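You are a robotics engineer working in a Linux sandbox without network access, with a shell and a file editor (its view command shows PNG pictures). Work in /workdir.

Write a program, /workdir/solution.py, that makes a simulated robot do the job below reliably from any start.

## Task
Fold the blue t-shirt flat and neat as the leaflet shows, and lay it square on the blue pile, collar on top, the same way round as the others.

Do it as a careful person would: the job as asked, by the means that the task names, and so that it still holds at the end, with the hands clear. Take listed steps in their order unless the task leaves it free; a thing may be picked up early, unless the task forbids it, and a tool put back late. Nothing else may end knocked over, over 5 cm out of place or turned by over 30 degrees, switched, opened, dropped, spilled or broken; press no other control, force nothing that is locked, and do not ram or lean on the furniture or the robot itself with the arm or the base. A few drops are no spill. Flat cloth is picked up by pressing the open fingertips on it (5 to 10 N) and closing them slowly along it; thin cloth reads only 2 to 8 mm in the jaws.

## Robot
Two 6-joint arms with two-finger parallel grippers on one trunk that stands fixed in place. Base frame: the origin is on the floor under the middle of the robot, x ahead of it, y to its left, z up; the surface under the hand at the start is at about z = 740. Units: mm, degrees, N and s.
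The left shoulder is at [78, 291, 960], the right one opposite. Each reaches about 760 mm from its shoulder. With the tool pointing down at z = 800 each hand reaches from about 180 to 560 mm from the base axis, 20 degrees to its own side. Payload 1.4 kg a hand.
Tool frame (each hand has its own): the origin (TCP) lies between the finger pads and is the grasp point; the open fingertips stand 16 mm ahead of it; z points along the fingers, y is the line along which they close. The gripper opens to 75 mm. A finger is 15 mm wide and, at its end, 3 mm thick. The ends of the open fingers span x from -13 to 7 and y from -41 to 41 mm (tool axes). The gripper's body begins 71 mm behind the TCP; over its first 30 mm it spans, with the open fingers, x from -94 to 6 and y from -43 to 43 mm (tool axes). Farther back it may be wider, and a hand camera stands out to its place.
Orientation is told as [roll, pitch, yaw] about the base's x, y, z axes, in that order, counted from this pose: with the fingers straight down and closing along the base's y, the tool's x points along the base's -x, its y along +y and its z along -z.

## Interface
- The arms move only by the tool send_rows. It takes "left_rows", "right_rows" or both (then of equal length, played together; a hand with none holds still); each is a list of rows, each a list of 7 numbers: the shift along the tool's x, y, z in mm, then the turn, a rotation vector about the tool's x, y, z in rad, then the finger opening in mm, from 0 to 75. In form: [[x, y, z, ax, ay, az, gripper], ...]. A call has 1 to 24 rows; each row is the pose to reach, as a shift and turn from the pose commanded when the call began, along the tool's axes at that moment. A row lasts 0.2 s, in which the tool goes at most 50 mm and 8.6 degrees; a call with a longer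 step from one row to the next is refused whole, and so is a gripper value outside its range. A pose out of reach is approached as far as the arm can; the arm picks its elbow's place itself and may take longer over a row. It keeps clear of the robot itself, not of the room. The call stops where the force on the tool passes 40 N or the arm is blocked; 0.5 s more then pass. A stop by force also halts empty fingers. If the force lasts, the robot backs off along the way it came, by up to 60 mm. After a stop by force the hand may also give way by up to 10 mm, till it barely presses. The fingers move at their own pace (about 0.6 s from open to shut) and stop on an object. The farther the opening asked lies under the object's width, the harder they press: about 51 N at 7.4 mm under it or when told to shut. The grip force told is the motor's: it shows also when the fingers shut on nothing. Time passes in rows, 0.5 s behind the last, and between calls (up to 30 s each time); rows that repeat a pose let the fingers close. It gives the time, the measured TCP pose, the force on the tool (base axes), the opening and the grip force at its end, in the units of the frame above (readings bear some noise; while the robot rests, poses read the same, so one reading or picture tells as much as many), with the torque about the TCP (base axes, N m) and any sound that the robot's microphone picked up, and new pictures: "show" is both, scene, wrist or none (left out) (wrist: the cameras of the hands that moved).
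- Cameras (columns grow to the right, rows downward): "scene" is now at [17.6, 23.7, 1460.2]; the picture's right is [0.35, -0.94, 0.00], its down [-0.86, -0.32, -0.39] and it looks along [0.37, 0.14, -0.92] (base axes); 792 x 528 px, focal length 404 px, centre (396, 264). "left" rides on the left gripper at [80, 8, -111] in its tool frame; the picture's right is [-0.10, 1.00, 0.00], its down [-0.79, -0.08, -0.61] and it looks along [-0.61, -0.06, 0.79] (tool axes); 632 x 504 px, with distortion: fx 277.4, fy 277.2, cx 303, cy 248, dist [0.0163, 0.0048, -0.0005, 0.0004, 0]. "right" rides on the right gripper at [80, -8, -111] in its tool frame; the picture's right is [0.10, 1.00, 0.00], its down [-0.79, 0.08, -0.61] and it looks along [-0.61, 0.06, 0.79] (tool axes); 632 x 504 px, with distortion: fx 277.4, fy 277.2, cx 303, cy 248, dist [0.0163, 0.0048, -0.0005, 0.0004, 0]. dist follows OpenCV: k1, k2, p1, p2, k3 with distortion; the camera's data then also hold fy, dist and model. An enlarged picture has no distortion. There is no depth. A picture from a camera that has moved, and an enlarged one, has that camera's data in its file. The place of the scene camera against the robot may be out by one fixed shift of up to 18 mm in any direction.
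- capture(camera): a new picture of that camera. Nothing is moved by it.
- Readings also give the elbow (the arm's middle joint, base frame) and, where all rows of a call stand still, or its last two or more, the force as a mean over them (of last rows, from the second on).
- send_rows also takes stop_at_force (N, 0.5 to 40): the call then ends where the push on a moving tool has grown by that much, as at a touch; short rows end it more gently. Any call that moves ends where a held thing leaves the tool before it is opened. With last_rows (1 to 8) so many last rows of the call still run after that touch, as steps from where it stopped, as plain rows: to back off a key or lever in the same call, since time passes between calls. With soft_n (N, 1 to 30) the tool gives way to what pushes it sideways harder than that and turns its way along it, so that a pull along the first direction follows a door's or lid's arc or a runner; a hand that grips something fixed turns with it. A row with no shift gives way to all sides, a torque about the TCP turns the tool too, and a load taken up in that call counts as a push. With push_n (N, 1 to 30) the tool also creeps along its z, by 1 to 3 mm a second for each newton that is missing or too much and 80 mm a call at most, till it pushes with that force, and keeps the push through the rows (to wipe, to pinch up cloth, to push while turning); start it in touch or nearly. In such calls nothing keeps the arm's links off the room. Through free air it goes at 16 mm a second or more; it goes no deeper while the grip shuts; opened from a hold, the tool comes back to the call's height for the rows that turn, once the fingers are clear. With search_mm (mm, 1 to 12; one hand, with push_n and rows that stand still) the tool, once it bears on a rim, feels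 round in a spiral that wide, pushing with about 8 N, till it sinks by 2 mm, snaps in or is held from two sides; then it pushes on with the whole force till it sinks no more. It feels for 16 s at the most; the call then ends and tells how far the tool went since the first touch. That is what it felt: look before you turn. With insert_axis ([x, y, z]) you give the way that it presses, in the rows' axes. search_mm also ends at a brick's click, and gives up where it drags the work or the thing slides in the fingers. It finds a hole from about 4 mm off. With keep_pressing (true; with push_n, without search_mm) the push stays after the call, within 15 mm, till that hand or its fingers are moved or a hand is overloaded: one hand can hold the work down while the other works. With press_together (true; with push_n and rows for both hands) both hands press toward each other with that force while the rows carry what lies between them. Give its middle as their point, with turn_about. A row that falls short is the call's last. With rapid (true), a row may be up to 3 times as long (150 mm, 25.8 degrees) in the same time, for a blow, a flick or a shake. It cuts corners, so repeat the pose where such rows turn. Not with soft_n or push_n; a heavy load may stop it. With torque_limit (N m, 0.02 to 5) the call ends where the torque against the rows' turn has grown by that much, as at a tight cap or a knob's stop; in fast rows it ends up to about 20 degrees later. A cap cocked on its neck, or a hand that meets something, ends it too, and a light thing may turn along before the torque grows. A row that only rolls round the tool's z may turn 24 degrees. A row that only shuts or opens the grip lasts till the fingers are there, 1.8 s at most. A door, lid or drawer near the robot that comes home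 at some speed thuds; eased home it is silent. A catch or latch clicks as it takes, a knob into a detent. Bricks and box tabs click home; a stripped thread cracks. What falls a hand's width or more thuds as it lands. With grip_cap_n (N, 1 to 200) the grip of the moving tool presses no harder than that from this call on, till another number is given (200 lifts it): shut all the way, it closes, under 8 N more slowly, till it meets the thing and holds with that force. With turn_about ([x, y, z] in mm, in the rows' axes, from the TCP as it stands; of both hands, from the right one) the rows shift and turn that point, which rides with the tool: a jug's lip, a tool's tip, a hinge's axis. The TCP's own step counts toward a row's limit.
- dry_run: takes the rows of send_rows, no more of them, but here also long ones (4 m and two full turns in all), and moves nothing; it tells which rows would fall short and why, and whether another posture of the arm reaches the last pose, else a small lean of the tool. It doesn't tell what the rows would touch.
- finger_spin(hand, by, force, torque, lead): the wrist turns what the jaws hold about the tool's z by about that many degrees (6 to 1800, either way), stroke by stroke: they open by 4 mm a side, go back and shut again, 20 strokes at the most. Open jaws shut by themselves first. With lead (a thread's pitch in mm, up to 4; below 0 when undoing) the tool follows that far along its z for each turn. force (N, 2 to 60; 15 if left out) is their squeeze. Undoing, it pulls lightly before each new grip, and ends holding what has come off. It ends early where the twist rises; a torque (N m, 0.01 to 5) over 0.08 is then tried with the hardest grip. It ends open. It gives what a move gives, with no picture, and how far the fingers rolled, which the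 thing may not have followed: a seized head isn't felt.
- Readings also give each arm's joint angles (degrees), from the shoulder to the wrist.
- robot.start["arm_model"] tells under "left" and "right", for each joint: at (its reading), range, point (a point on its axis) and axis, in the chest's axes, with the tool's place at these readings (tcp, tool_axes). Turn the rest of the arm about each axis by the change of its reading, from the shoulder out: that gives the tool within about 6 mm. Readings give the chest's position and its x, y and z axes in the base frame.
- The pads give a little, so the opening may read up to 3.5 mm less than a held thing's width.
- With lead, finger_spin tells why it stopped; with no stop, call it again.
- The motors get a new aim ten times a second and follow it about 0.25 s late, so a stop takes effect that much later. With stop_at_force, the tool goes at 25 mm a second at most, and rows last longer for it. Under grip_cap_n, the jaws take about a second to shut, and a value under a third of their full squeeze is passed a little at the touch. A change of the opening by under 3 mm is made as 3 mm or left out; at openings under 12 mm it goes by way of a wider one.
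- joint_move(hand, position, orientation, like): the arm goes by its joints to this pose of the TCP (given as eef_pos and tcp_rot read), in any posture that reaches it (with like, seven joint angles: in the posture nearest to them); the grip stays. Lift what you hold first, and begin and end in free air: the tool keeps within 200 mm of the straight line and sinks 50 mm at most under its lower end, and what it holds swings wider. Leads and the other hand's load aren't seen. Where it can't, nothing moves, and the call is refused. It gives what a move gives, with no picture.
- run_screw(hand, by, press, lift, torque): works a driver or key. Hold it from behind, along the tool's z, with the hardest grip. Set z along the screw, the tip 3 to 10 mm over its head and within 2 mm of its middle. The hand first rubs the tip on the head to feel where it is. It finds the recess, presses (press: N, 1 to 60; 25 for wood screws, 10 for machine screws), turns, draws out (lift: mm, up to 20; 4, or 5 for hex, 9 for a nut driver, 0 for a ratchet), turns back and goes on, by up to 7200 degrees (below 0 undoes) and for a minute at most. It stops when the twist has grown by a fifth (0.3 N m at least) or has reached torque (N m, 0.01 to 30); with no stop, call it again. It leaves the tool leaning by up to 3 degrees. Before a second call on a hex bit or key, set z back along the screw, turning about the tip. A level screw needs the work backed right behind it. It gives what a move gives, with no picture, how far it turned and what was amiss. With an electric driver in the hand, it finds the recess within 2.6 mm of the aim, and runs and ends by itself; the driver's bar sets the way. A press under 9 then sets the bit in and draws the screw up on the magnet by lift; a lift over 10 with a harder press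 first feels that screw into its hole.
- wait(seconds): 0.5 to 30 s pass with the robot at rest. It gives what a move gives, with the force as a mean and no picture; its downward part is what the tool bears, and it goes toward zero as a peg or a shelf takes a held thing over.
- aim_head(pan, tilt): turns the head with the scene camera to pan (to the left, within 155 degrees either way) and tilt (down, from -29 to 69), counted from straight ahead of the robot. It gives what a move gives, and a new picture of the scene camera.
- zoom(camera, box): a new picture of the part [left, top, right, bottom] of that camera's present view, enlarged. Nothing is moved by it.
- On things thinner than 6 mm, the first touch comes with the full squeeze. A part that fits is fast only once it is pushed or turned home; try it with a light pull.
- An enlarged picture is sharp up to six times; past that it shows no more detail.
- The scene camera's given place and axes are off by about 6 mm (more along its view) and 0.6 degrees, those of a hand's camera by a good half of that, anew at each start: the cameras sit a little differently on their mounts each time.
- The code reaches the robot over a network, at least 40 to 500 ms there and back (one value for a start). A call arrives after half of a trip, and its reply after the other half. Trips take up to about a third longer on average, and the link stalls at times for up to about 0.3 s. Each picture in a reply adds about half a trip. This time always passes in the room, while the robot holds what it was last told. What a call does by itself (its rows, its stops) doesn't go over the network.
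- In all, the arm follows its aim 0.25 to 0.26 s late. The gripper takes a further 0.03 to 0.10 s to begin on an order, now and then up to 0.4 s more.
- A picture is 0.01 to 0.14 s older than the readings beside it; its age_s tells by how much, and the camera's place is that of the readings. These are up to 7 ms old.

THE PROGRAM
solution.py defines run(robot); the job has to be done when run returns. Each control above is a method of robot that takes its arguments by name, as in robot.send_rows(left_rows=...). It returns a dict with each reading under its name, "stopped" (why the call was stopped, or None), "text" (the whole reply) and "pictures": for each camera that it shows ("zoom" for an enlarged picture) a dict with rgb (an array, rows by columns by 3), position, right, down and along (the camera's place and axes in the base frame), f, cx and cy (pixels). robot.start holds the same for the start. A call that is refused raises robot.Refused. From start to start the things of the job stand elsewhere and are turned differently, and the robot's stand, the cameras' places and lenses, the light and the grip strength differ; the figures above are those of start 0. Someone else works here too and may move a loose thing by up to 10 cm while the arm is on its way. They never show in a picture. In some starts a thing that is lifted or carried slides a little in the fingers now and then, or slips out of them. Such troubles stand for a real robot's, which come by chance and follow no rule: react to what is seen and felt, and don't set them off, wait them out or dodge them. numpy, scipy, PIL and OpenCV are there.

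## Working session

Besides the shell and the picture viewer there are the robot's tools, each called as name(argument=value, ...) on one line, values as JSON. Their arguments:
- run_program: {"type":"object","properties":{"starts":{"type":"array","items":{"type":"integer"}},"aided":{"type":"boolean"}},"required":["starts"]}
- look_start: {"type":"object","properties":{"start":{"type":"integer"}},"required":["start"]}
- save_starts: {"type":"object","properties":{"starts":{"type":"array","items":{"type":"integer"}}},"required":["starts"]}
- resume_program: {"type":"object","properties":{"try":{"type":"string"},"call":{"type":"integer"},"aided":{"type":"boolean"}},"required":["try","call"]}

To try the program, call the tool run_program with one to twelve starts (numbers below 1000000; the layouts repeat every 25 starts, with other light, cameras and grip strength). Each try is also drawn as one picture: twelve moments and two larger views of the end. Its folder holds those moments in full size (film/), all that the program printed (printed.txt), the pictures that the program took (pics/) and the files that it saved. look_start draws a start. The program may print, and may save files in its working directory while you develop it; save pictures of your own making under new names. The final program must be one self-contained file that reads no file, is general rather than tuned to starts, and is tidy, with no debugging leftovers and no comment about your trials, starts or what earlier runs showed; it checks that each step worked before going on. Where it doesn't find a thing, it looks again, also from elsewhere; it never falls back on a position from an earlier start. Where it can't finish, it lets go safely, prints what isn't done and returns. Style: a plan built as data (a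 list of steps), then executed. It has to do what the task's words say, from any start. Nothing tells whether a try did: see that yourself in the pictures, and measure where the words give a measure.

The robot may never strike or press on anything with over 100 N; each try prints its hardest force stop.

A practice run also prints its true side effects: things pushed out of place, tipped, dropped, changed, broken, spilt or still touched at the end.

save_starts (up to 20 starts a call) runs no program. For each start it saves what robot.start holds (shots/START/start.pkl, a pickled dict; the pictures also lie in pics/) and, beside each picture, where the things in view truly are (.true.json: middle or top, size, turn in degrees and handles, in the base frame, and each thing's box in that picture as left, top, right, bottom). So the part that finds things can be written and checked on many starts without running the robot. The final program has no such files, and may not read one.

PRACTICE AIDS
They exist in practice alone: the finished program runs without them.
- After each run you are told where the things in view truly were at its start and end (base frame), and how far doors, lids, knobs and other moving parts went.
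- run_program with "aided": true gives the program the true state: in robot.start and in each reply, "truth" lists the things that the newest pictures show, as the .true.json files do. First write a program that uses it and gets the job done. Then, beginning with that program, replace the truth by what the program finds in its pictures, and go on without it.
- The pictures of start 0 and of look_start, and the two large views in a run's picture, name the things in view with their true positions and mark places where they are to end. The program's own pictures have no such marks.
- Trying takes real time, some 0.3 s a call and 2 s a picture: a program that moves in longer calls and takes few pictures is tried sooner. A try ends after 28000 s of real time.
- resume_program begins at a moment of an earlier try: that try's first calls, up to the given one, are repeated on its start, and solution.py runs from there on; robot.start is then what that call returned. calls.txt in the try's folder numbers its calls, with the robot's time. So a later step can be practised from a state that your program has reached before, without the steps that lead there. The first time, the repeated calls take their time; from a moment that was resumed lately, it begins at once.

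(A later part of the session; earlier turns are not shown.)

```bash
cd /workdir/src; sed -n 420,610p c_job.py; cat dev_head.py mk.py
```

```text
        end = lying.moved(self.outline[:, 0].max() - P("HS", 52))
        t = np.linspace(0, np.pi / 2, 13)[1:]
        self.packet = end.moved(-70)
        self.lay({h: tops[h] + np.outer(np.sin(t), end.at(0, across[h]) - top.at(0, across[h]))
                  + np.outer(30 + 160 * np.cos(t), UP) for h in HANDS},
                 dict.fromkeys(HANDS, 25 * end.u), 24, self.facing(end, 15))

    def hem_is_up(self):
        if self.packet is None:
            self.find_strip()
            return False
        self.find_packet(trust=20)
        return True

    # ------------------------------------------------------------ turned over, on the pile

    def turned(self):
        return Spot((max(self.first_hem + 92, 350), PACKET_Y), 183)

    def turn_round(self):
        """Turn the packet so that its fold lies away from the robot."""
        self.twirl(self.packet, self.turned(), 14)
        self.packet = self.turned()

    def is_turned(self):
        self.find_packet()
        return self.packet.near(self.turned(), 35, 16)

    def slide(self, goal, leans, spins, clearance):
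        """The left hand's open fingers push the pile over the table by one of its sides."""
        pile, arms = self.pile, self.arms
        side, _, offset = push_line(pile, goal)
        half, across = PILE[:2][::-1 if side % 180 else 1]
        offset = np.clip(offset, 58 - across, across - 58)
        faces = [s.moved(0, 0, side).moved(-half - P("PG", 6), offset) for s in glide(pile, goal)]
        faces = [faces[0].moved(-clearance)] * 2 + faces + [faces[-1].moved(-24)] * 2
        tips = np.array([f.point for f in faces])
        tips[[0, -1], 2] += self.top + 45
        lean, spin, roll = grid(leans, spins, np.arange(-25, 26, 5))
        axes = ori(np.array([f.angle for f in faces]), lean[:, None], spin[:, None])
        axes = np.array([[turn(f.u, r) for f in faces] for r in roll]) @ axes
        del arms.obstacles["pile"]
        i, room = arms.choose("left", tips, axes, 0.3 * abs(lean - leans[0]) + (180 - spin) / 30 + 2 * abs(roll))
        log("slide", pile, goal, "side", side, "skew", _, "offset", offset, "lean", lean[i], "spin", spin[i], "roll", roll[i], "room", round(room))  # DEV
        self.set_pile(pile)
        if room < -30:
            raise Failed("the hand has no room to slide the pile")
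        opening = min(75, 750 / max(abs(roll[i]), 1))      # the higher fingertip still meets the lowest shirt
        arms.travel({"left": (tips[0], axes[i, 0])}, {"left": opening})
        if self.pile_moved():
            raise Missed("the pile has been moved")
        arms.move({"left": [(tips[1] + (8 + arms.droop("left", opening)) * UP, None, None)]}, step=20)
        arms.press(["left"], 3)
        if arms.ground["left"] > TABLE + 13:
            raise Missed("the fingers came down on something beside the pile")
        self.home = self.home or pile
        tips[1:-1, 2] = arms.measured("left")[0][2] + P("PH", 4)
        arms.move({"left": [(tip, a, None) for tip, a in zip(tips[1:-2], axes[i, 1:-2])]}, step=16, smooth=True)
        self.set_pile(goal)
        arms.move({"left": [(tip, None, None) for tip in tips[-2:]]})

    def fetch_pile(self):
        """The pile stands beyond the right hand's reach: slide it nearer, to where a straight push brings it."""
        def effort(spot):
            _, skew, offset = push_line(self.pile, spot)
            x = spot.point[0]
            return np.linalg.norm([skew / 3, offset / 45, (x - 410) / 60, max(355 - x, 0) / 30, (spot.angle + 3) / 12])
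        self.find_pile()
        spots = [Spot((x, LANDING_Y), angle) for angle in range(-24, 21, 2)
                 for x in np.arange(self.first_hem + 120, min(self.first_hem + 290, 526), 5)]
        self.slide(min(spots, key=effort), [0, -10, 10, -20, 20, -30], [0, 180], 24)

    def pile_is_near(self):
        self.find_pile()
        return self.pile.point[1] < LANDING_Y + 50 and abs(self.pile.angle) < 35

    def way_over(self, fold, depth):
        """Both hands' poses from the pinch at the fold, up, and down onto the pile from its collar's end."""
        end = self.pile.moved(depth - self.length / 2 + P("DU", -7), P("DV", 0))
        high = PILE[2] + self.length - depth + P("CLR", 18)
        t = np.linspace(0, 1, 13)
        along, height = 100 * (2 - np.sin(t * np.pi / 2) - t), PILE[2] + P("EZ", 22) + 72 * (np.cos(t * np.pi / 2) + 1 - t)
        stations = [(fold.moved(-5), 0, 8, 0), (fold.moved(-depth), 0, 8, 0), (fold.moved(-depth - 20), 80, 8, 0.2),
                    (fold.moved(-depth - 50), high, 0, 0.7), (end.moved(205), high, 0, 1)]
        pitch = np.interp(end.at(0, vec(-60, 60))[:, 0].min(), (215, 260), (12, -P("EP", 10)))     # clear of the stand
        stations += [(end.moved(a), z, pitch * s, 1 - s) for a, z, s in zip(along, height, t)]
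        return self.abreast(stations, P("FV", 60))

    def turn_over(self):
        """Both hands lift the packet by its fold and lay it on the pile, face up."""
        fold, opening = Spot(self.packet.at(-self.length / 2), wrap(self.packet.angle + 180)), P("FO", 44)
        poses = self.way_over(fold, opening - 8)
        self.pinch({h: Grip(poses[h][1][0], -fold.u, opening, poses[h][1][1]) for h in HANDS},
                   self.packet.at(*self.outline.T), 40)
        self.play({h: poses[h][2:5] for h in HANDS}, step=25, hold=1)
        if self.pile_moved():
            poses = self.way_over(fold, opening - 8)
        self.play({h: poses[h][4:] for h in HANDS})
        self.let_go(dict.fromkeys(HANDS, -P("SW", 25) * self.pile.u), P("REL", 30))

    def find_on_pile(self):
        """Find the packet on the pile by its print."""
        self.arms.travel(PARK)
        mark, score = self.eyes.view(self.pile.corners(190, 190), PILE[2] + THICK).match_print(self.pile, 90, 40)
        self.packet = mark.moved(P("PU", 151) - self.length / 2, -self.off_middle)
        log("on pile", np.array(self.pile.local(self.packet.point)), wrap(mark.angle - self.pile.angle), score)  # DEV
        if score < 0.5:
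            raise Failed("the shirt does not lie face up on the pile")
        self.top, self.print_to_pile = PILE[2] + THICK, (*mark.local(self.pile.point), self.pile.angle - mark.angle)
        self.set_pile(self.pile)

    def is_over(self):
        self.arms.travel(PARK)
        if self.eyes.view(self.packet.corners(230, 230), 20).without(self.pile).piece() is not None:
            self.find_packet()
            return False
        self.find_on_pile()
        return True

    def square_up(self):
        if not self.packet.near(self.pile, P("SQ", 100), 30):
            self.twirl(self.packet, self.pile, self.top - 8)

    def is_square(self):
        self.find_on_pile()
        return self.packet.near(self.pile, P("SQ2", 100), 30)

    def return_pile(self):
        self.slide(self.home, P("RL", [20, 30, 10, 0]), [180], 48)

    def pile_is_home(self):
        self.find_pile()
        log("home", np.array(self.home.local(self.pile.point)), self.pile.angle - self.home.angle)  # DEV
        return self.pile.near(self.home, 25, 14)

    def perform(self, step):
        """Act and check, again while the check finds things as they were."""
        reason = "it did not come out right"
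        for _ in range(TRIES):
            try:
                step.act(self, *step.arguments)
            except Missed as trouble:
                log("RETRY", trouble)  # DEV
                reason = trouble
                self.withdraw()
            if step.check(self, *step.arguments):
                return
            log("AGAIN", step.name)  # DEV
        raise Failed(reason)


# What is done, how it is checked, what both are given, and whether it is done even after a failure.
Step = namedtuple("Step", "name act check arguments always", defaults=[(), False])

PLAN = [
    Step("find the shirt and the pile", Job.survey, Job.locate),
    Step("set the camera by the fingertips", Job.calibrate, Job.locate),
    Step("fold the first side and sleeve in", Job.fold_side, Job.side_is_in, (1,)),
    Step("make room at the other corner", Job.draw_clear, Job.corner_is_clear, (184,)),
    Step("fold the second side and sleeve in", Job.fold_side, Job.side_is_in, (-1,)),
    Step("make room at the hem", Job.draw_clear, Job.hem_is_clear, (228,)),
    Step("fold the hem to the collar", Job.fold_hem, Job.hem_is_up),
    Step("turn the packet round", Job.turn_round, Job.is_turned),
    Step("slide the pile within reach of both hands", Job.fetch_pile, Job.pile_is_near),
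    Step("turn the packet over onto the pile", Job.turn_over, Job.is_over),
    Step("square it on the pile", Job.square_up, Job.is_square),
    Step("slide the pile back to its place", Job.return_pile, Job.pile_is_home, always=True),
]


def run(robot):
    job, undone = Job(robot), []
    first = dev_begin(job, robot)  # DEV
    for step in PLAN:
        if dev_step(job, PLAN.index(step), first, step.name): continue  # DEV
        if undone and not (step.always and job.home):
            undone += [] if step.always else [step.name]
            continue
        try:
            job.perform(step)
        except (Failed, robot.Refused) as trouble:
            log("FAILED", step.name, trouble)  # DEV
            print(f"Could not {step.name}: {trouble}.")
            undone.append(step.name)
            with suppress(Failed, robot.Refused):
                job.withdraw()
    print("Not done: " + "; ".join(undone) if undone else "The shirt is folded and lies on the pile.")
import warnings; warnings.filterwarnings('ignore')
import numpy as _np, pickle as _pk, base64 as _b64
_np.set_printoptions(precision=1,suppress=True,linewidth=250,legacy='1.25')
_LOG=open('log.txt','w')
def log(*a): print(*[round(float(x),2) if isinstance(x,(float,_np.floating)) else x for x in a],file=_LOG,flush=True)
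_D={'calls':0,'par':{},'truth':None}
def P(name,default): return _D['par'].get(name,default)
def trace(s,hs):
    L=s.last
    for h in hs:
        m,R=s.measured(h); e=Rotation.from_matrix(R@DOWN).as_euler('ZYX',degrees=True)*[1,-1,1]
        log(f"  t={L['clock']} {h[0]} aim {s.aim[h][0]} err {m-s.aim[h][0]} ori {e.round()} F {L[h+'_force']} gap {L[h+'_finger_gap']}")
    for l in L['text'].split('\n'):
        k=l.split(':')[0]
        if l and not any(k.endswith(x) for x in('clock','mean force','stops so far','eef_pos','tcp_rot','_force','torque','finger_gap','joint angles','elbow','chest position','chest axes','tilt',"z of")) and 'hardest press' not in l: log('>',l)
class _Spy:
    def __init__(s,r): s.r=r; s.start=r.start; s.Refused=r.Refused
    def __getattr__(s,n):
        def f(**k):
            if n=='send_rows' and _D.get('film'): k['show']=P('show','wrist')
            out=getattr(s.r,n)(**k); _D['calls']+=1
            if n=='zoom':
                log('zoom call',_D['calls'],_D.get('name'))
                for t in out.get('truth',[]):
                    if t['name']=='blue t-shirt': log('  TRUTH c',t['centre'],'own',t['own_corners'],'top',t['top_z'],'neck',t['neck'],'corners',t['corners'])
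                    elif t['name']=='folded blue t-shirt' and t['centre'][2]>762: log('  TRUTH pile',t['centre'],t['yaw']+90,t['tilt'])
            return out
        return f
def dev_begin(job,robot):
    job.arms.robot=job.eyes.robot=_Spy(robot)
    key=min(STATES,key=lambda k:abs(k-robot.start['clock']),default=None)
    if key is not None and robot.start['clock']>1:
        st=_pk.loads(_b64.b64decode(STATES[key])); _D['calls']=st['calls']
        for k,v in st['job'].items(): setattr(job,k,Spot(*v[1:]) if isinstance(v,tuple) and v[0]=='S' else v)
        job.eyes.error=st['error']; job.eyes.mounts=st.get('mounts',job.eyes.mounts); job.arms.obstacles=st['obstacles']; job.arms.gap=st['gap']; job.eyes.whole={**st['whole'],'rgb':_np.zeros((528,792,3))}; job.arms.aim=st['aim']
        _D['layout']=st['layout']; return st['step']
    return 0
def dev_step(job,i,first,name):
    if i<first or i>STOP: return True
    if i==2: _D['layout']=int(_np.argmin([_np.abs(_np.r_[job.shirt.point[:2],job.pile.point[:2],job.pile.angle*2]-_np.array(l)*[1,1,1,1,2]).sum() for l in LAYOUTS]))
    _D['par']={**COMMON,**VARIANTS.get(_D.get('layout'),{})}; _D['name']=name
    L=job.arms.last
    st=dict(step=i,calls=_D['calls'],job={k:('S',v.point,v.angle) if isinstance(v,Spot) else v for k,v in vars(job).items() if k not in('arms','eyes','picture')},error=job.eyes.error,mounts=job.eyes.mounts,obstacles=job.arms.obstacles,gap=job.arms.gap,aim=job.arms.aim,layout=_D.get('layout'),whole={k:v for k,v in (job.eyes.whole or {}).items() if k!='rgb'})
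    log('STEP',i,name,'call',_D['calls'],'t',L['clock'],*(('layout',_D['layout'],_D['par'],'error',job.eyes.error) if i==max(first,2) else ()))
    with open('states.txt','a') as f: print(i,_D['calls'],_b64.b64encode(_pk.dumps(st)).decode(),file=f)
    return False
LAYOUTS=[(253,33,532,446,1),(197,0,331,366,20),(174,13,356,450,-21),(197,0,373,442,-25),(216,-137,464,295,-27),(219,-78,427,356,-16),(177,-23,387,432,10),(170,61,353,452,1),(297,50,528,471,28),(177,-25,427,434,23),(200,-157,385,347,-13),(197,0,345,402,12),(297,100,468,488,30),(176,24,374,436,-11),(297,100,423,475,0),(225,-54,470,322,16),(197,0,400,425,-18),(266,63,397,413,-6),(200,46,376,472,-17),(178,-51,327,365,-23),(180,-54,367,316,12),(197,0,407,397,-10),(247,50,467,448,24),(172,48,348,474,10),(222,120,407,493,19)]
"""mk.py [final] | [STOP=n] [COMMON={..}] [VARIANTS={..}] [R=run_dir:step,...]"""
import sys,re,os
os.chdir('/workdir/src')
body=''.join(open(f).read() for f in('a_core.py','b_see.py','c_job.py'))
if sys.argv[1:2]==['final']:
    body=''.join(l for l in body.splitlines(True) if '# DEV' not in l)
    assert not re.search(r'\bP\("',body)
    body=re.sub(r'\n{4,}','\n\n\n',body)
    open(sys.argv[2] if len(sys.argv)>2 else '../solution.py','w').write(body); sys.exit()
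o=dict(STOP='99',COMMON='{}',VARIANTS='{}',R=''); o.update(a.split('=',1) for a in sys.argv[1:])
S={}
for r in filter(None,o['R'].split(',')):
    d,step=r.split(':'); d='/workdir/runs/'+d
    i,call,blob=[l.split() for l in open(d+'/states.txt') if l.split()[0]==step][0]
    t=[float(l.split()[1]) for l in open(d+'/calls.txt') if l.split()[0]==call][0]; S[t]=blob; print('resume',d,'call',call,'t',t)
open('../solution.py','w').write(open('dev_head.py').read()+f"STOP={o['STOP']}\nCOMMON={o['COMMON']}\nVARIANTS={o['VARIANTS']}\nSTATES={S}\n"+body+open('x_dev.py').read())
```

```bash
cd /workdir/src; cat b_see.py; cat fake.py; cat dig.sh brief.sh row.py fin.py
```

```text
# ---------------------------------------------------------------- the shirt's shape

class Spot:
    """A place on the table with a direction: u runs from hem to collar, v to the left of that."""

    def __init__(self, point, angle):
        self.point, self.angle = vec(point[0], point[1], TABLE), float(angle)
        self.u, self.v = heading(angle), heading(angle + 90)

    def at(self, u, v=0.0, z=0.0):
        return self.point + sum(np.multiply.outer(*pair) for pair in ((u, self.u), (v, self.v), (z, UP)))

    def moved(self, u, v=0.0, by=0.0):
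        return Spot(self.at(u, v), self.angle + by)

    def local(self, point):
        return (point - self.point) @ self.u, (point - self.point) @ self.v

    def near(self, other, distance, angle):
        return np.linalg.norm(self.point - other.point) < distance and abs(wrap(self.angle - other.angle)) < angle

    def corners(self, u, v, z=0.0):
        return self.at(*grid([-u, u], [-v, v], [0, z]))

    def __repr__(self):  # DEV
        return f"Spot(({self.point[0]:.1f},{self.point[1]:.1f}),{self.angle:.1f})"  # DEV


def polyline(corners, step=8.0):
    corners = np.array(corners, float)
    return np.concatenate([np.linspace(a, b, int(np.linalg.norm(b - a) / step) + 1, endpoint=False)
                           for a, b in zip(corners, corners[1:])])


NECK = 434.0                        # from the hem to the back of the neck
LEFT_HALF = polyline([(0, 0), (0, 166), (260, 165), (247, 200), (337, 256), (404, 137), (431, 72),
                      (445, 52), (436, 30), (NECK, 0)], 4)
OUTLINE = np.r_[LEFT_HALF, LEFT_HALF * (1, -1)][::2]
COLLAR = OUTLINE[(OUTLINE[:, 0] > 400) & (abs(OUTLINE[:, 1]) < 75)]
BLUE, YELLOW, RED, WHITE = range(4)
PRINT = np.array([(u, v + middle, ink) for ink, middle in ((YELLOW, 41), (RED, 0), (WHITE, -41))
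                  for u in (-16, -6, 6, 16) for v in (-13, 0, 13)]
                 + [(u, v, YELLOW) for u in (34, 42) for v in (-40, 0, 40)]
                 + [(u, v + side, BLUE) for u in (27, 38) for v in (-40, 0, 40) for side in (-14, 14)]
                 + [(-24, v, BLUE) for v in range(-50, 51, 20)]
                 + [(u, v, BLUE) for u in (-12, 0, 12) for v in (-65, 65)], float)
PILE = (115.0, 95.0, 42.0)          # half length, half width and height
THICK = 24.0                        # of the folded shirt at its print
PRINT_TO_PILE = 48.0                # from the print of the top shirt to the pile's middle


# ---------------------------------------------------------------- seeing

def project(cam, points):
    d = points - cam["position"]
    depth = np.maximum(d @ cam["along"], 1.0)
    return np.stack([cam["cx"] + cam["f"] * (d @ cam["right"]) / depth,
                     cam["cy"] + cam["f"] * (d @ cam["down"]) / depth], -1)


def cast(cam, pixels, z):
    """Where the rays through these pixels meet the height z."""
    rays = (cam["along"] + (pixels[..., :1] - cam["cx"]) / cam["f"] * cam["right"]
            + (pixels[..., 1:] - cam["cy"]) / cam["f"] * cam["down"])
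    return cam["position"] + rays * ((z - cam["position"][2]) / rays[..., 2:])


def blue(rgb):
    c = cv2.GaussianBlur(rgb.astype(np.float32), (0, 0), 0.8)
    return (c[..., 2] - c[..., 0]) / (c[..., 2] + c[..., 0] + 25) > 0.06


def opened(mask, size):
    return cv2.morphologyEx(mask.astype(np.uint8), cv2.MORPH_OPEN, np.ones((size, size)))


def rim(mask):
    return mask - cv2.erode(mask, np.ones((3, 3), np.uint8))


def nearness(mask, reach):
    return np.maximum(1 - cv2.distanceTransform(1 - mask, cv2.DIST_L2, 3) / reach, 0)


def outlines(mask):
    return cv2.findContours(mask, cv2.RETR_EXTERNAL, cv2.CHAIN_APPROX_NONE)[0]


class View:
    """A picture redrawn as seen from above at one height; pixel [i, j] is i mm ahead, j to the left."""

    CORNER, SIZE = vec(100, -560, 0), (760, 1300)

    def __init__(self, cam, height):
        self.cam, self.z = cam, TABLE + height
        lens = np.array([[cam["f"], 0, cam["cx"]], [0, cam["f"], cam["cy"]], [0, 0, 1]], float)
        plane = np.c_[vec(0, 1, 0), vec(1, 0, 0), self.CORNER + self.z * UP - cam["position"]]
        warp = lens @ np.array([cam["right"], cam["down"], cam["along"]]) @ plane
        self.rgb = cv2.warpPerspective(cam["rgb"], warp, self.SIZE[::-1], flags=cv2.INTER_LINEAR | cv2.WARP_INVERSE_MAP)
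        mask = opened(blue(self.rgb), 3)
        self.blue = mask > 0
        self.cloth = cv2.drawContours(mask, outlines(mask), -1, 1, -1)
        self.hidden_to = cast(cam, project(cam, vec(PLATE[1][0], 0, PLATE[1][2])), self.z)[0] + 10

    def index(self, points):
        ij = np.clip(np.rint(points - self.CORNER)[..., :2], 0, np.array(self.SIZE) - 1).astype(int)
        return ij[..., 0], ij[..., 1]

    def shadow(self, corners):
        """The part of the view that a body with these corners covers."""
        seen = cast(self.cam, project(self.cam, corners), self.z) - self.CORNER
        return cv2.convexHull(seen[:, 1::-1].astype(np.int32))

    def without(self, pile):
        cv2.fillConvexPoly(self.cloth, self.shadow(pile.corners(PILE[0] + 12, PILE[1] + 12, PILE[2])), 0)
        return self

    def piece(self):
        """Outline of the largest piece of cloth, or None."""
        found = max(outlines(self.cloth), key=cv2.contourArea, default=None)
        if found is None or cv2.contourArea(found) < 20000:
            return None
        return self.CORNER + np.c_[found[:, 0, ::-1], np.full(len(found), TABLE)]

    def reach(self, starts, direction, limit=480):
        """How far the cloth goes on from each start."""
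        on = self.cloth[self.index(starts[..., None, :] + np.arange(limit)[:, None] * direction)]
        return on.argmin(-1) - 0.5

    def band(self, spot, stations):
        """The spot, set on the middle line of a band of cloth, and the band's widths at these stations."""
        for _ in range(2):
            left, right = (self.reach(spot.at(stations), s * spot.v) for s in (1, -1))
            slope, offset = np.polyfit(stations, (left - right) / 2, 1)
            spot = spot.moved(0, offset, np.degrees(np.arctan(slope)))
        return spot, left + right

    def collar_signs(self, spots):
        """How much the packet's end ahead of each spot looks like the collar: an uneven edge with seams behind it."""
        level, across = np.log(self.rgb[..., 2].astype(np.float32) + 10), np.arange(-70.0, 71, 2)
        seams = np.maximum(cv2.GaussianBlur(level, (0, 0), 3) - cv2.GaussianBlur(level, (0, 0), 1.2) - 0.012, 0)
        seams *= cv2.erode(self.cloth, np.ones((13, 13)))
        signs = []
        for spot in spots:
            edge = self.reach(spot.at(0, across), spot.u)
            uneven = np.std(edge - np.polyval(np.polyfit(across, edge, 2), across))
            signs.append(uneven * (0.5 + 1000 * seams[self.index(spot.at(*grid(range(50, 115), across[8:-8])))].mean()))
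        return np.array(signs)

    def match(self, score, marks, guess, reach, swing, turn_step=3.0):
        """The spot near the guess where the marks (u, v, layer) gather the most score, and its mean."""
        layer, step = marks[:, 2].astype(int), 6.0
        for _ in range(4):
            dx, dy = grid(*[np.arange(-np.ceil(reach / step), np.ceil(reach / step) + 1) * step] * 2)
            shifts, best = np.c_[dx, dy, 0 * dx], (-np.inf, None)
            for by in np.arange(-swing, swing + 1e-6, turn_step or 1):
                spot = guess.moved(0, 0, by)
                total = score[(layer, *self.index(spot.at(marks[:, 0], marks[:, 1]) + shifts[:, None]))].mean(1)
                if total.max() > best[0]:
                    best = (total.max(), Spot(spot.point + shifts[total.argmax()], spot.angle))
            guess, reach, swing, step, turn_step = best[1], 1.5 * step, 1.6 * turn_step, step / 2.5, turn_step / 2.5
        return guess, best[0]

    def match_outline(self, outline, guess, reach=60, swing=15, turn_step=3.0):
        edge = rim(self.cloth)
        edge[:max(int(self.hidden_to - self.CORNER[0]), 0)] = 0
        return self.match(nearness(edge, 9)[None], np.c_[outline, np.zeros(len(outline))], guess, reach, swing, turn_step)

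    def match_edge(self, points, reach=28):
        """The least shift that lays these points on a border between cloth and bare table, and the share that fit."""
        _, g, b = np.moveaxis(cv2.GaussianBlur(self.rgb.astype(np.float32), (0, 0), 0.8), -1, 0)
        edge = rim(opened(b - g > 0.04 * g + 1, 3))
        lit, shaded = opened((g - b > 0.15 * g + 12) | (g > 235), 3), opened(g - b > 0.14 * g, 3)
        near = np.maximum(nearness(edge & cv2.dilate(lit, np.ones((13, 13))), 5),
                          nearness(edge & cv2.dilate(shaded, np.ones((17, 17))), 5) / 2)
        shifts = np.stack(grid(*[np.arange(-reach, reach + 1.0)] * 2, [0]), -1)
        fit = near[self.index(points + shifts[:, None])].mean(1)
        best = np.argmax(fit - 0.002 * abs(shifts).sum(1))
        return shifts[best], fit[best]

    def inks(self):
        r, g, b = np.moveaxis(cv2.GaussianBlur(self.rgb.astype(np.float32), (0, 0), 1.0), -1, 0)
        inked = (cv2.morphologyEx(self.cloth, cv2.MORPH_CLOSE, np.ones((25, 25))) > 0) & ~self.blue & (r > 90)
        red = inked & (r - g > np.maximum(0.17 * r, g - b))
        yellow = inked & (g - b > np.maximum(0.2 * r, r - g))
        layers = [self.blue, yellow, red, inked & ~red & ~yellow]
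        return np.array([cv2.GaussianBlur(m.astype(np.float32), (0, 0), 3.0) for m in layers])

    def match_print(self, guess, reach, swing):
        """The three coloured blocks on the chest: the middle of the red one."""
        return self.match(self.inks(), PRINT, guess, reach, swing)

    def find_print(self):
        """The same, wherever it lies."""
        inks = self.inks()
        centres = cv2.connectedComponentsWithStats(opened(inks[RED] > 0.5, 9))[3][1:]
        found = [self.match(inks, PRINT, Spot(self.CORNER[:2] + c[::-1], 0), 12, 180) for c in centres]
        return max(found, key=lambda f: f[1], default=(None, 0))


def camera(picture, error=0.0):
    cam = {key: np.asarray(picture[key]) for key in ("rgb", "right", "down", "along", "f", "cx", "cy")}
    return {**cam, "position": np.array(picture["position"], float) - error}


def mount_error(cam, tip, axes, gap, reach=28):
    """By how many pixels a hand's camera shows its own open fingertips off their place."""
    errors = []
    for side in (1, -1):
        place = project(cam, tip + axes @ vec(7, side * (gap / 2 + 1.5), 0))
        column, row = place.astype(int) - reach
        seen = cam["rgb"][row:row + 3 * reach, column:column + 2 * reach]
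        level = np.where(blue(seen), 255, seen.max(-1))
        dark = opened(level < 2 * max(np.percentile(level, 8), 25), 3)
        finger = max(outlines(dark), key=cv2.contourArea, default=np.zeros((1, 1, 2)))[:, 0]
        errors.append(finger[finger[:, 1] < finger[:, 1].min() + 2].mean(0) + (column, row) - place)
    log("mount", *errors)  # DEV
    return np.mean(errors, 0) * (np.linalg.norm(errors[0] - errors[1]) < 14)


class Eyes:
    """The cameras, with their places corrected by where they see the fingers."""

    def __init__(self, robot, arms):
        self.robot, self.arms, self.error, self.whole = robot, arms, np.zeros(3), None
        self.head_poses = cycle([(12, 64), (25, 58), (0, 58)])
        if robot.start["clock"] > 1: self.mounts = None; return  # DEV
        self.mounts = {h: mount_error(camera(robot.start["pictures"][h]), *arms.measured(h), arms.gap[h]) for h in HANDS}

    def corrected(self, picture):
        return camera(picture, self.error)

    def from_hand(self, hand, picture, height):
        cam = camera(picture)
        cam["cx"], cam["cy"] = self.mounts[hand] + (cam["cx"], cam["cy"])
        return View(cam, height)

    def look_elsewhere(self):
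        pan, tilt = next(self.head_poses)
        self.whole = self.robot.aim_head(pan=pan, tilt=tilt)["pictures"]["scene"]

    def zoom(self, points):
        """An enlarged picture that takes in these points."""
        pixels, size = project(self.corrected(self.whole), points), np.array(self.whole["rgb"].shape[1::-1])
        half = min((np.ptp(pixels, axis=0) / size).max(), 1.0) * size / 2
        middle = np.clip((pixels.min(0) + pixels.max(0)) / 2, half, size - half)
        box = [int(round(edge)) for edge in np.r_[middle - half, middle + half]]
        return self.robot.zoom(camera="scene", box=box)["pictures"]["zoom"]

    def view(self, points, height):
        return View(self.corrected(self.zoom(points)), height)

    def fingertip_error(self, tip, axes):
        """How far from its reading a shut fingertip is seen, where it stands out against blue cloth."""
        cam = self.corrected(self.zoom(Spot(tip, 0).corners(55, 55) + (tip[2] - TABLE) * UP))
        rows, columns = np.nonzero(opened(~blue(cam["rgb"]), 5))
        seen = cast(cam, np.c_[columns, rows], tip[2]) - tip
        along = tip - cast(cam, project(cam, tip - 10 * axes[:, 2]), tip[2])
        seen = seen[np.linalg.norm(seen, axis=1) < 45]
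        depth = seen @ along / np.linalg.norm(along)
        if len(seen) < 500 or depth.max() > 38:
            return None
        return seen[depth > depth.max() - 2].mean(0) + vec(4.5, 1.7, 0)    # the edge that shows is the near one
import sys,os,time,pickle,numpy as np
sys.path.insert(0,'/workdir/dev'); import importlib.util
sp=importlib.util.spec_from_file_location('f0','/workdir/dev/fake.py'); f0=importlib.util.module_from_spec(sp); sp.loader.exec_module(f0)
os.makedirs('/tmp/fk',exist_ok=True)
ANG=[5.4,-0.1,0.2,-0.1,-0.7,2.2,-0.9,-1.1,0.1,-0.1,3.6,-0.1,-0.1,-0.3,-0.1,-1.4,0.1,-2.2,1.5,-0.9,-0.5,0.1,0.1,1.4,-1.9]
def one(k):
    os.makedirs(f'/tmp/fk/{k}',exist_ok=True); os.chdir(f'/tmp/fk/{k}')
    G={'print':lambda *a,**k:print(*a,**k) if 'file' in k or 'Could' in a[0] else None}; exec(compile(open('/workdir/solution.py').read(),'solution.py','exec'),G)
    J,Spot,Eyes=G['Job'],G['Spot'],G['Eyes']; l=G['LAYOUTS'][k]; PARK=G['PARK']
    class V:
        cam={'position':np.array([20,20,1460.])}; z=742
        def __init__(s,*a): pass
        def match_outline(s,o,g,*a): return g,1
        def reach(s,st,d): return np.full(len(st),63.)
        def without(s,p): return s
    def locate(s):
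        s.shirt=Spot(l[:2],ANG[k]); s.set_pile(Spot(l[2:4],l[4])); s.length=222; s.first_hem=l[0]; s.first_side=-1 if l[1]>0 else 1; fr=G['turn'](np.array([0,1.,0]),30); s.arms.obstacles['leaflet']=(s.shirt.at(434,435)+fr@[50,0,150],fr,np.array([50,300,160.])); return True
    Eyes.look_elsewhere=lambda s,*a:setattr(s,"whole",f.start["pictures"]["scene"]); J.locate=locate; G['View']=V; Eyes.zoom=lambda s,p:s.whole; Eyes.view=lambda s,*a:V(); Eyes.fingertip_error=lambda s,*a:np.zeros(3)
    def ok(s,*a):
        s.arms.travel(PARK); s.outline=np.array([[445.,0]]); return True
    def sidein(s,*a):
        s.shirt=s.shirt.moved(-10); return ok(s)
    def over(s):
        s.top=66; s.packet=s.pile.moved(10,10,5); s.set_pile(s.pile); return ok(s)
    for n in 'corner_is_clear hem_is_clear hem_is_up is_turned pile_is_near is_square pile_is_home find_pile'.split(): setattr(J,n,ok)
    J.side_is_in=sidein; J.is_over=over; J.pile_moved=lambda s:False
    J.sight=lambda s,h,g,*a:g
    G['PLAN'][:]=[st._replace(act=getattr(J,st.act.__name__),check=getattr(J,st.check.__name__)) for st in G['PLAN']]
    if os.environ.get('SKIP'):
        def skip(s,*a): s.packet=Spot((435,np.clip(l[1],-40,40)),0)
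        for i in range(2,7): G['PLAN'][i]=G['PLAN'][i]._replace(act=skip)
    f=f0.Fake(k,G); t=time.time(); G['run'](f)
    rooms={}; step=None
    for ln in open('log.txt'):
        if ln.startswith('STEP'): step=ln.split()[1]
        if ' room ' in ln and not ln.startswith('STEP'):
            r=float(ln.split()[-1])
            if r<0: rooms[step+ln.split()[0]]=min(rooms.get(step+ln.split()[0],0),r)
        if ln.startswith('travel lack') and float(ln.split()[2])>0: rooms[step+'travel']=-float(ln.split()[2])
    return f'{k} t {round(f.t)} cpu {round(time.time()-t)} { {a:b for a,b in f.bad.items() if a[1]>30 or b<-7} } {rooms}'
if __name__=='__main__':
    from multiprocessing import Pool
    with Pool(2) as p:
        for r in p.imap(one,[int(a) for a in sys.argv[1:]] or range(25)): print(r,flush=True)
# dig.sh RUN start from to [grep -v pattern]
awk -v a="^STEP $3 " -v b="^STEP $4 " '$0~a{p=1} $0~b{p=0} p' ../runs/$1_start$2/log.txt | grep -v "^zoom\|TRUTH\|hardest press" | grep -v "${5:-zzzz}" | cut -c1-175
for d in $(ls -d /workdir/runs/$1_* | sort -t t -k3 -n); do echo "== ${d##*/} $(grep -h '^STEP 2' $d/log.txt | grep -o '{.*}')"; grep -h "${2:-^half\|^strip\|MISSED\|^> \|^sighted\|FAILED}" $d/log.txt | cut -c1-170 | awk '/^sighted|^MISSED/{printf "%s; ",$0; next}{print}'; done
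"""row.py RUN steps half scale z [starts] -- one row per start: top views centred on the shirt's true middle; step:n with n<0 from the end"""
from sheet import *
def shots(d):
    out={}; fs=sorted(glob.glob(d+'/pics/*zoom.png')); err=np.zeros(3); L=open(d+'/log.txt').read().split('\n'); n=sum(l.startswith('zoom call') for l in L); i=len(fs)-n
    for k,l in enumerate(L):
        if l.startswith('STEP'):
            step=int(l.split()[1])
            if 'error [' in l: err=np.array(l.split('error [')[1].split(']')[0].split(),float)
        if l.startswith('zoom call'):
            c=[x for x in L[k+1:k+4] if 'TRUTH c' in x]
            out.setdefault(step,[]).append((fs[i],eval(c[0].split('TRUTH c ')[1].split(' own')[0]) if c else None)); i+=1
    return out,err
if __name__=='__main__':
    H=int(sys.argv[3]); s=float(sys.argv[4]); cols=int(sys.argv[5]); ims=[]
    for d in dirs(sys.argv[1],sys.argv[6] if len(sys.argv)>6 else None):
        Z,err=shots(d)
        for st in sys.argv[2].split(','):
            k,n=(list(map(int,st.split(':')))+[-1])[:2]
            try: f,m=Z[k][n]; c=load(f)
            except (KeyError,IndexError): ims.append(np.zeros((int(np.ceil(2*H*s)),)*2+(3,),np.uint8)); continue
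            m=m or [450,0,745]; c['position']=c['position']-err; x,y=int(m[0])-5,int(m[1])
            im=top(c,min(m[2]+5,805),x-H,x+H,y-H,y+H,s,False); im=(255*(im/255.)**.8).astype(np.uint8)
            cv2.putText(im,d.split('start')[1]+':'+st,(3,14),0,.5,(255,0,0),2); ims.append(im)
    while len(ims)%cols: ims.append(ims[0]*0)
    h=min(i.shape[0] for i in ims); ims=[i[:h,:h] for i in ims]
    cv2.imwrite('/workdir/pics/m.png',np.vstack([np.hstack(ims[i:i+cols]) for i in range(0,len(ims),cols)])[:,:,::-1])
"""fin.py RUN [starts]: the packet against the true pile, on landing (9) and at the end (11)"""
import sys,re
from sheet import *
for d in dirs(sys.argv[1],sys.argv[2] if len(sys.argv)>2 else None):
    L=open(d+'/log.txt').read(); TR=r'TRUTH c (\[.*?\]) own (\[\[.*?\]\]) top (\S+) neck (\[.*?\]) corners (.*)'; TP=r'TRUTH pile (\[.*?\]) (\S+)'
    for n,part in (('9',L.split('STEP 10')[0]),('E',L)):
        if 'STEP 9' not in L and 'STEP 11' not in L: continue
        seg=part.split('STEP 9' if n=='9' else 'STEP 11')[-1]; pl=re.findall(TP,seg); tr=re.findall(TR,seg)
        if not pl or not tr or 'on pile' not in L and n=='9': continue
        c=np.array(eval(pl[-1][0])); a=np.radians(float(pl[-1][1])); M=np.array([[np.cos(a),np.sin(a),0],[-np.sin(a),np.cos(a),0],[0,0,1]])
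        f=lambda p:((np.array(eval(p))-c)@M.T).round().astype(int); t=tr[-1]; K=f(t[4])[:,:2]
        print(d.split('start')[1],n,'mid',f(t[0])[:2].tolist(),'neck',f(t[3])[:2].tolist(),'corners',*K.tolist(),'hem',*f(t[1])[:2].tolist(),'top',int(float(t[2])))
```

```bash
cd /workdir/src; bash dig.sh 041 142 9 10 | head -60; echo; bash dig.sh 041 133 8 10 | head -70
```

```text
STEP 9 turn the packet over onto the pile call 87 t 148.9
abreast [15. 35.] 30 room 13
  t=154.4 l aim [436.7 -24.8 830. ] err [ 1.5 -0.2 -2.4] ori [-87.  15.  -8.] F [-2.1, 1.2, 0.2] gap 74.8
  t=154.4 r aim [ 437.1 -144.8  830. ] err [-0.4 -1.2  0.7] ori [84. 34. 10.] F [-1.2, 0.3, 0.2] gap 74.5
  t=155.2 l aim [436.7 -24.8 803. ] err [-0.7 -0.2 -3.7] ori [-87.  15.  -9.] F [2.2, -1.2, -0.2] gap 74.8
  t=155.2 r aim [ 437.1 -144.8  805.2] err [-0.  -1.9  1.4] ori [84. 34. 10.] F [-0.4, 0.3, 0.6] gap 74.5
sighted left [ -1. -12.   0.] 0.59 h 3
sighted right [  6. -16.   0.] 0.67 h 3
  t=156.9 l aim [435.7 -36.8 760.9] err [ 0.1  0.8 -2.6] ori [-87.  15.  -9.] F [0.9, 0.1, 0.8] gap 43.9
  t=156.9 r aim [ 443.1 -160.8  763. ] err [-1.4 -2.9  2.3] ori [84. 34. 10.] F [-1.4, -0.9, 0.6] gap 43.5
  t=157.7 l aim [435.7 -36.8 757.5] err [ 1.3 -0.1 -2. ] ori [-87.  15.  -8.] F [-3.0, 2.4, 0.3] gap 43.9
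  t=157.7 r aim [ 443.1 -160.8  760.3] err [-1.1 -2.8  1.6] ori [84. 34. 10.] F [-0.3, 0.0, -0.3] gap 43.5
  t=158.5 l aim [435.7 -36.8 754.1] err [ 1.2  0.8 -1.3] ori [-87.  15.  -9.] F [0.8, -0.4, 0.2] gap 43.9
  t=158.5 r aim [ 443.1 -160.8  757.6] err [-1.1 -2.8  1.3] ori [84. 34. 10.] F [-1.1, 0.3, 0.7] gap 43.5
  t=159.3 l aim [435.7 -36.8 750.8] err [ 0.3  0.5 -1.5] ori [-87.  15.  -9.] F [3.4, -1.3, 1.4] gap 43.9
  t=159.3 r aim [ 443.1 -160.8  754.9] err [-1.1 -3.5  1.2] ori [84. 34. 10.] F [-0.9, 0.0, 0.1] gap 43.5
  t=160.3 l aim [435.7 -36.8 747.4] err [-0.4 -0.   0.3] ori [-87.  15.  -9.] F [-1.2, 1.9, 3.7] gap 43.9
  t=160.3 r aim [ 443.1 -160.8  752.2] err [-1.3 -3.1  0.4] ori [84. 34. 10.] F [-1.2, 0.1, 0.5] gap 43.5
  t=161.1 l aim [435.7 -36.8 745.7] err [-0.2  0.6  1.4] ori [-87.  15.  -9.] F [1.7, 0.3, 6.5] gap 43.9
  t=161.1 r aim [ 443.1 -160.8  749.5] err [-0.7 -3.  -0.2] ori [84. 34. 10.] F [-0.3, 0.1, 0.0] gap 43.5
  t=161.9 r aim [ 443.1 -160.8  746.7] err [-1.  -2.1  0.4] ori [84. 34. 10.] F [0.3, 0.5, 0.9] gap 43.5
  t=162.8 r aim [ 443.1 -160.8  744. ] err [-0.7 -2.4  1.8] ori [84. 34. 10.] F [-1.1, -0.6, 2.9] gap 43.5
  t=163.6 r aim [ 443.1 -160.8  742.7] err [-0.7 -2.4  2.9] ori [84. 34. 10.] F [-1.3, -0.6, 4.3] gap 43.5
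  t=164.4 r aim [ 443.1 -160.8  741.3] err [-1.  -2.   3.9] ori [84. 34. 10.] F [-1.2, -0.3, 5.0] gap 43.5
  t=165.2 r aim [ 443.1 -160.8  739.9] err [-1.4 -1.5  5.2] ori [84. 34. 11.] F [-0.4, -2.3, 8.9] gap 43.5
sighted left [ -1. -12.   0.] 0.6 h 3.45
sighted right [  6. -13.   0.] 0.64 h -0.92
  t=167.7 l aim [413.7 -36.9 742.7] err [ 8.  -1.5  5.2] ori [-88.  15.  -7.] F [2.9, 0.8, 12.1] gap 7.5
  t=167.7 r aim [ 421.1 -160.9  736.9] err [10.1  3.6  5.7] ori [86. 36.  7.] F [2.8, -1.5, 10.1] gap 5.4
  t=173.1 l aim [506.4 245.8 982. ] err [-3.2 -0.1 -6.2] ori [-95.  13.  30.] F [-0.9, -0.1, -0.9] gap 7.1
  t=173.1 r aim [509.7 125.9 982. ] err [-0.3 -1.8 -3. ] ori [111.  29. -35.] F [-0.3, -0.2, -0.1] gap 5.4
  t=173.9 l aim [506.4 245.8 982. ] err [-2.3 -0.  -5.4] ori [-95.  13.  30.] F [-0.7, 0.2, -1.0] gap 7.1
  t=173.9 r aim [509.7 125.9 982. ] err [-0.4 -1.7 -3.5] ori [111.  29. -35.] F [0.4, 0.1, 0.5] gap 5.4
pile Spot((383.1,181.0),0.4) 0.86
  t=177.8 l aim [301.5 240.1 804. ] err [ 3.5 -1.3 -1. ] ori [-91.  15.  11.] F [1.4, -0.1, 1.0] gap 7.1
  t=177.8 r aim [304.8 120.1 804. ] err [ 2.1 -0.8 -0.1] ori [ 99.  34. -13.] F [-0.1, -0.6, 1.5] gap 5.4
  t=179.5 l aim [276.5 239.4 806.6] err [-0.4 -1.4 -0.8] ori [-91.  15.  10.] F [1.2, -0.6, -0.5] gap 29.9
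  t=179.5 r aim [279.8 119.4 806.6] err [-0.2 -1.2 -3.9] ori [ 98.  34. -12.] F [0.9, 0.3, 0.5] gap 30.3
course left [0. 0. 0.] room 63
course right [0. 0. 0.] room 4
course left [0. 0. 0.] room 4
  t=180.9 l aim [276.5 239.4 861.6] err [-1.4 -1.1 -3. ] ori [-91.  15.  10.] F [0.1, -0.2, -0.3] gap 29.9
  t=180.9 r aim [279.8 119.4 861.6] err [-0.4 -1.1 -4.8] ori [ 98.  34. -12.] F [0.1, -0.3, -1.0] gap 30.3
  t=186.0 l aim [130. 520. 965.] err [-1.1 -2.9 -0.8] ori [60.  0.  0.] F [-0.1, 0.6, 0.2] gap 29.9
  t=186.0 r aim [ 130. -520.  965.] err [ 0.2 -2.7  3.9] ori [-60.   0.  -0.] F [0.0, -0.4, -1.1] gap 30.3
on pile [  9.7 -23. ] 3.15 0.83

STEP 8 slide the pile within reach of both hands call 114 t 170.0
pile Spot((524.6,468.4),27.4) 0.84
slide Spot((524.6,468.4),27.4) Spot((525.9,175.0),-22.0) side -90 skew -2.46 offset 46.41 lean -10 spin 0 roll 5 room 7
  t=174.5 l aim [508.2 600.8 827. ] err [ 0.1 -0.4  1.4] ori [-62. -10.   5.] F [-1.6, -0.4, -0.4] gap 74.8
pile Spot((524.6,468.4),27.4) 0.85
  t=176.2 l aim [508.2 600.8 753.5] err [0.4 2.2 6.8] ori [-62. -11.   5.] F [2.0, -0.5, 7.3] gap 74.8
RETRY the fingers came down on something beside the pile
  t=177.6 l aim [508.2 600.8 753.5] err [-4.6  0.1  3.3] ori [-62. -11.   4.] F [-0.2, 0.0, 1.9] gap 30.0
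  t=177.6 r aim [ 130. -520.  965.] err [1.3 0.3 1. ] ori [-60.  -0.  -0.] F [0.3, -0.7, 0.5] gap 29.8
course left [0. 0. 0.] room 9
  t=178.9 l aim [508.2 600.8 823.5] err [-1.3  1.  -0.8] ori [-62. -11.   5.] F [-0.9, -1.1, -1.1] gap 30.0
  t=183.0 l aim [130. 520. 965.] err [-0.2 -1.  -0.9] ori [60.  0.  0.] F [0.1, 0.9, 0.4] gap 30.0
pile Spot((529.9,469.1),24.4) 0.84
AGAIN slide the pile within reach of both hands
pile Spot((529.9,469.5),24.4) 0.85
slide Spot((529.9,469.5),24.4) Spot((525.9,175.0),-22.0) side -90 skew -1.95 offset 42.8 lean 0 spin 0 roll 10 room 28
  t=187.5 l aim [517.3 601.  827. ] err [-0.2 -0.9  1.7] ori [-66.  -0.  10.] F [-2.3, -1.5, -0.1] gap 74.8
pile Spot((529.9,469.5),24.4) 0.85
  t=189.1 l aim [517.3 601.  754.5] err [-1.5  1.2  2.6] ori [-66.  -0.  10.] F [0.8, 0.3, 0.5] gap 74.8
  t=189.9 l aim [517.3 601.  751. ] err [-1.5  1.3  4.9] ori [-66.  -0.  10.] F [-0.1, 0.5, 2.4] gap 74.8
  t=190.7 l aim [517.3 601.  749.3] err [-1.4  1.   5.7] ori [-66.  -0.  10.] F [-1.4, -0.8, 2.5] gap 74.8
  t=191.4 l aim [517.3 601.  747.5] err [-1.   0.4  6.3] ori [-66.  -0.  10.] F [-0.4, 0.3, 3.5] gap 74.8
  t=196.8 l aim [603.5 252.6 757.8] err [2.1 4.8 1.3] ori [-112.   -1.   10.] F [3.3, 1.1, -0.4] gap 74.8
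  t=198.2 l aim [612.4 274.9 827. ] err [ 0.6  1.  -2.5] ori [-112.   -0.   10.] F [-0.6, -1.1, -0.5] gap 74.8
  t=203.4 l aim [130. 520. 965.] err [1.3 0.5 0.1] ori [60. -0. -0.] F [1.7, 1.1, 0.4] gap 74.8
pile Spot((563.1,138.9),-6.1) 0.85
STEP 9 turn the packet over onto the pile call 133 t 203.4
abreast [15. 35.] 60 room 13
  t=209.0 l aim [460.9   1.5 830. ] err [ 0.5  1.7 -1.7] ori [-77.  15.  -8.] F [0.3, 0.5, -0.3] gap 74.8
  t=209.0 r aim [ 482.5 -116.5  830. ] err [ 0.9 -0.5  2.3] ori [95. 35. 10.] F [1.3, 0.4, 1.2] gap 75.0
  t=209.8 l aim [460.9   1.5 803. ] err [-0.3  1.4 -1.6] ori [-77.  15.  -8.] F [2.1, -1.3, -0.2] gap 74.8
  t=209.8 r aim [ 482.5 -116.5  805.2] err [1.2 0.  3.2] ori [95. 35. 10.] F [1.6, 0.6, 0.5] gap 75.0
sighted left [ 1. -3.  0.] 0.58 h 3
sighted right [ 11. -10.   0.] 0.44 h 3
  t=211.3 l aim [461.9  -1.5 760.9] err [ 1.  -0.4  0.4] ori [-77.  15.  -8.] F [0.8, 0.2, 0.5] gap 43.8
  t=211.3 r aim [ 493.5 -126.5  763. ] err [-0.2  0.4  2.5] ori [94. 35. 10.] F [0.7, -0.3, 1.0] gap 44.0
  t=212.1 l aim [461.9  -1.5 757.5] err [ 0.3 -0.4  0.2] ori [-77.  15.  -8.] F [-1.7, 1.0, -0.3] gap 43.8
  t=212.1 r aim [ 493.5 -126.5  759.9] err [0.1 0.7 1.5] ori [94. 35. 10.] F [0.1, -0.8, 0.6] gap 44.0
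  t=212.8 l aim [461.9  -1.5 754.2] err [ 0.8 -0.1  0.4] ori [-77.  15.  -8.] F [0.2, -0.6, 0.1] gap 43.8
  t=212.8 r aim [ 493.5 -126.5  756.8] err [0.2 0.4 1.9] ori [94. 35. 10.] F [0.4, -0.1, 0.7] gap 44.0
  t=213.6 l aim [461.9  -1.5 750.8] err [ 1.1 -0.2 -0. ] ori [-77.  15.  -8.] F [-0.8, 0.9, 1.9] gap 43.8
  t=213.6 r aim [ 493.5 -126.5  753.7] err [0.6 0.3 2.1] ori [94. 35. 10.] F [-2.3, 0.0, 0.0] gap 44.0
  t=214.4 l aim [461.9  -1.5 747.5] err [ 0.6 -0.4  0.3] ori [-77.  15.  -8.] F [3.1, -0.7, 3.6] gap 43.8
  t=214.4 r aim [ 493.5 -126.5  750.6] err [0.1 0.4 2.3] ori [94. 35. 10.] F [-0.3, 0.1, 0.8] gap 44.0
  t=215.1 l aim [461.9  -1.5 745.8] err [ 0.3 -0.6  1.3] ori [-77.  15.  -8.] F [2.9, 0.2, 7.1] gap 43.8
  t=215.1 r aim [ 493.5 -126.5  747.5] err [-0.4  0.1  1.8] ori [94. 35. 10.] F [-0.7, 0.5, 1.6] gap 44.0
  t=215.9 r aim [ 493.5 -126.5  744.4] err [-0.1  0.4  2.6] ori [94. 35. 10.] F [-1.5, -1.3, 2.5] gap 44.0
  t=216.7 r aim [ 493.5 -126.5  741.2] err [-0.3  0.7  4.2] ori [94. 35. 10.] F [-0.4, -1.1, 4.0] gap 44.0
  t=217.4 r aim [ 493.5 -126.5  739.7] err [-0.5  0.9  5.1] ori [94. 35. 10.] F [-1.3, -0.6, 5.0] gap 44.0
  t=218.2 r aim [ 493.5 -126.5  738.1] err [-0.8  1.4  6.4] ori [94. 35. 10.] F [-0.9, -1.6, 6.4] gap 44.0
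sighted left [ 1. -3.  0.] 0.58 h 3.43
sighted right [11. -6.  0.] 0.46 h -1.52
  t=219.5 r aim [ 493.5 -126.5  760.1] err [-1.7  0.9  0.4] ori [94. 35. 10.] F [1.2, -0.7, -1.1] gap 25.2
  t=221.1 r aim [ 493.5 -122.5  763. ] err [1.6 0.2 3.7] ori [95. 35. 10.] F [-0.2, 1.6, 1.2] gap 44.0
  t=221.9 r aim [ 493.5 -122.5  759.9] err [1.3 0.4 2.7] ori [95. 35. 10.] F [-0.2, 0.0, 1.5] gap 44.0
  t=222.6 r aim [ 493.5 -122.5  756.8] err [1.6 1.2 2.9] ori [95. 35. 10.] F [0.0, -0.8, -0.5] gap 44.0
  t=223.4 r aim [ 493.5 -122.5  753.7] err [1.2 0.3 2.5] ori [94. 35. 10.] F [-0.4, -0.1, 0.3] gap 44.0
  t=224.2 r aim [ 493.5 -122.5  750.5] err [1.  0.6 2.7] ori [95. 35. 10.] F [0.0, 0.5, 0.2] gap 44.0
  t=224.9 r aim [ 493.5 -122.5  747.4] err [1.1 1.  2.7] ori [95. 35. 10.] F [-0.1, -0.3, 1.3] gap 44.0
  t=225.7 r aim [ 493.5 -122.5  744.3] err [1.2 0.9 3.5] ori [95. 35. 10.] F [-0.1, 0.3, 0.5] gap 44.0
  t=226.4 r aim [ 493.5 -122.5  741.2] err [1.2 1.1 4.6] ori [95. 35. 10.] F [-0.1, -0.5, 2.6] gap 44.0
  t=227.2 r aim [ 493.5 -122.5  738.1] err [0.9 1.2 6.3] ori [95. 35. 10.] F [0.4, -0.1, 7.2] gap 44.0
  t=229.6 l aim [440.2  -5.4 742.7] err [10.  -0.4  4.4] ori [-78.  16.  -6.] F [2.6, 0.5, 8.0] gap 6.8
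  t=229.6 r aim [ 471.8 -126.5  735. ] err [ 5.5  7.3 10.6] ori [95. 37.  8.] F [2.4, -2.4, 12.4] gap 8.4
  t=234.9 l aim [655.5 158.7 977. ] err [ 0.1 -0.3 -3.4] ori [-107.    8.   58.] F [-1.3, 0.5, -0.5] gap 6.0
  t=234.9 r aim [647.3  39.6 977. ] err [-1.9  0.  -3.3] ori [117.  18. -62.] F [-1.6, -0.9, 0.0] gap 8.0
  t=236.1 l aim [696.3 184.9 977. ] err [-0.7 -1.9 -1.6] ori [-109.    7.   61.] F [0.2, -1.1, 0.3] gap 6.0
  t=236.1 r aim [683.5  65.6 977. ] err [-2.6  0.5 -0.1] ori [115.  17. -64.] F [1.1, 0.9, 0.4] gap 8.0
pile Spot((563.1,138.9),-6.1) 0.86
  t=239.9 l aim [492.5 206.8 804. ] err [3.8 0.1 3. ] ori [-99.  14.  12.] F [-1.1, 0.3, 0.8] gap 4.0
```

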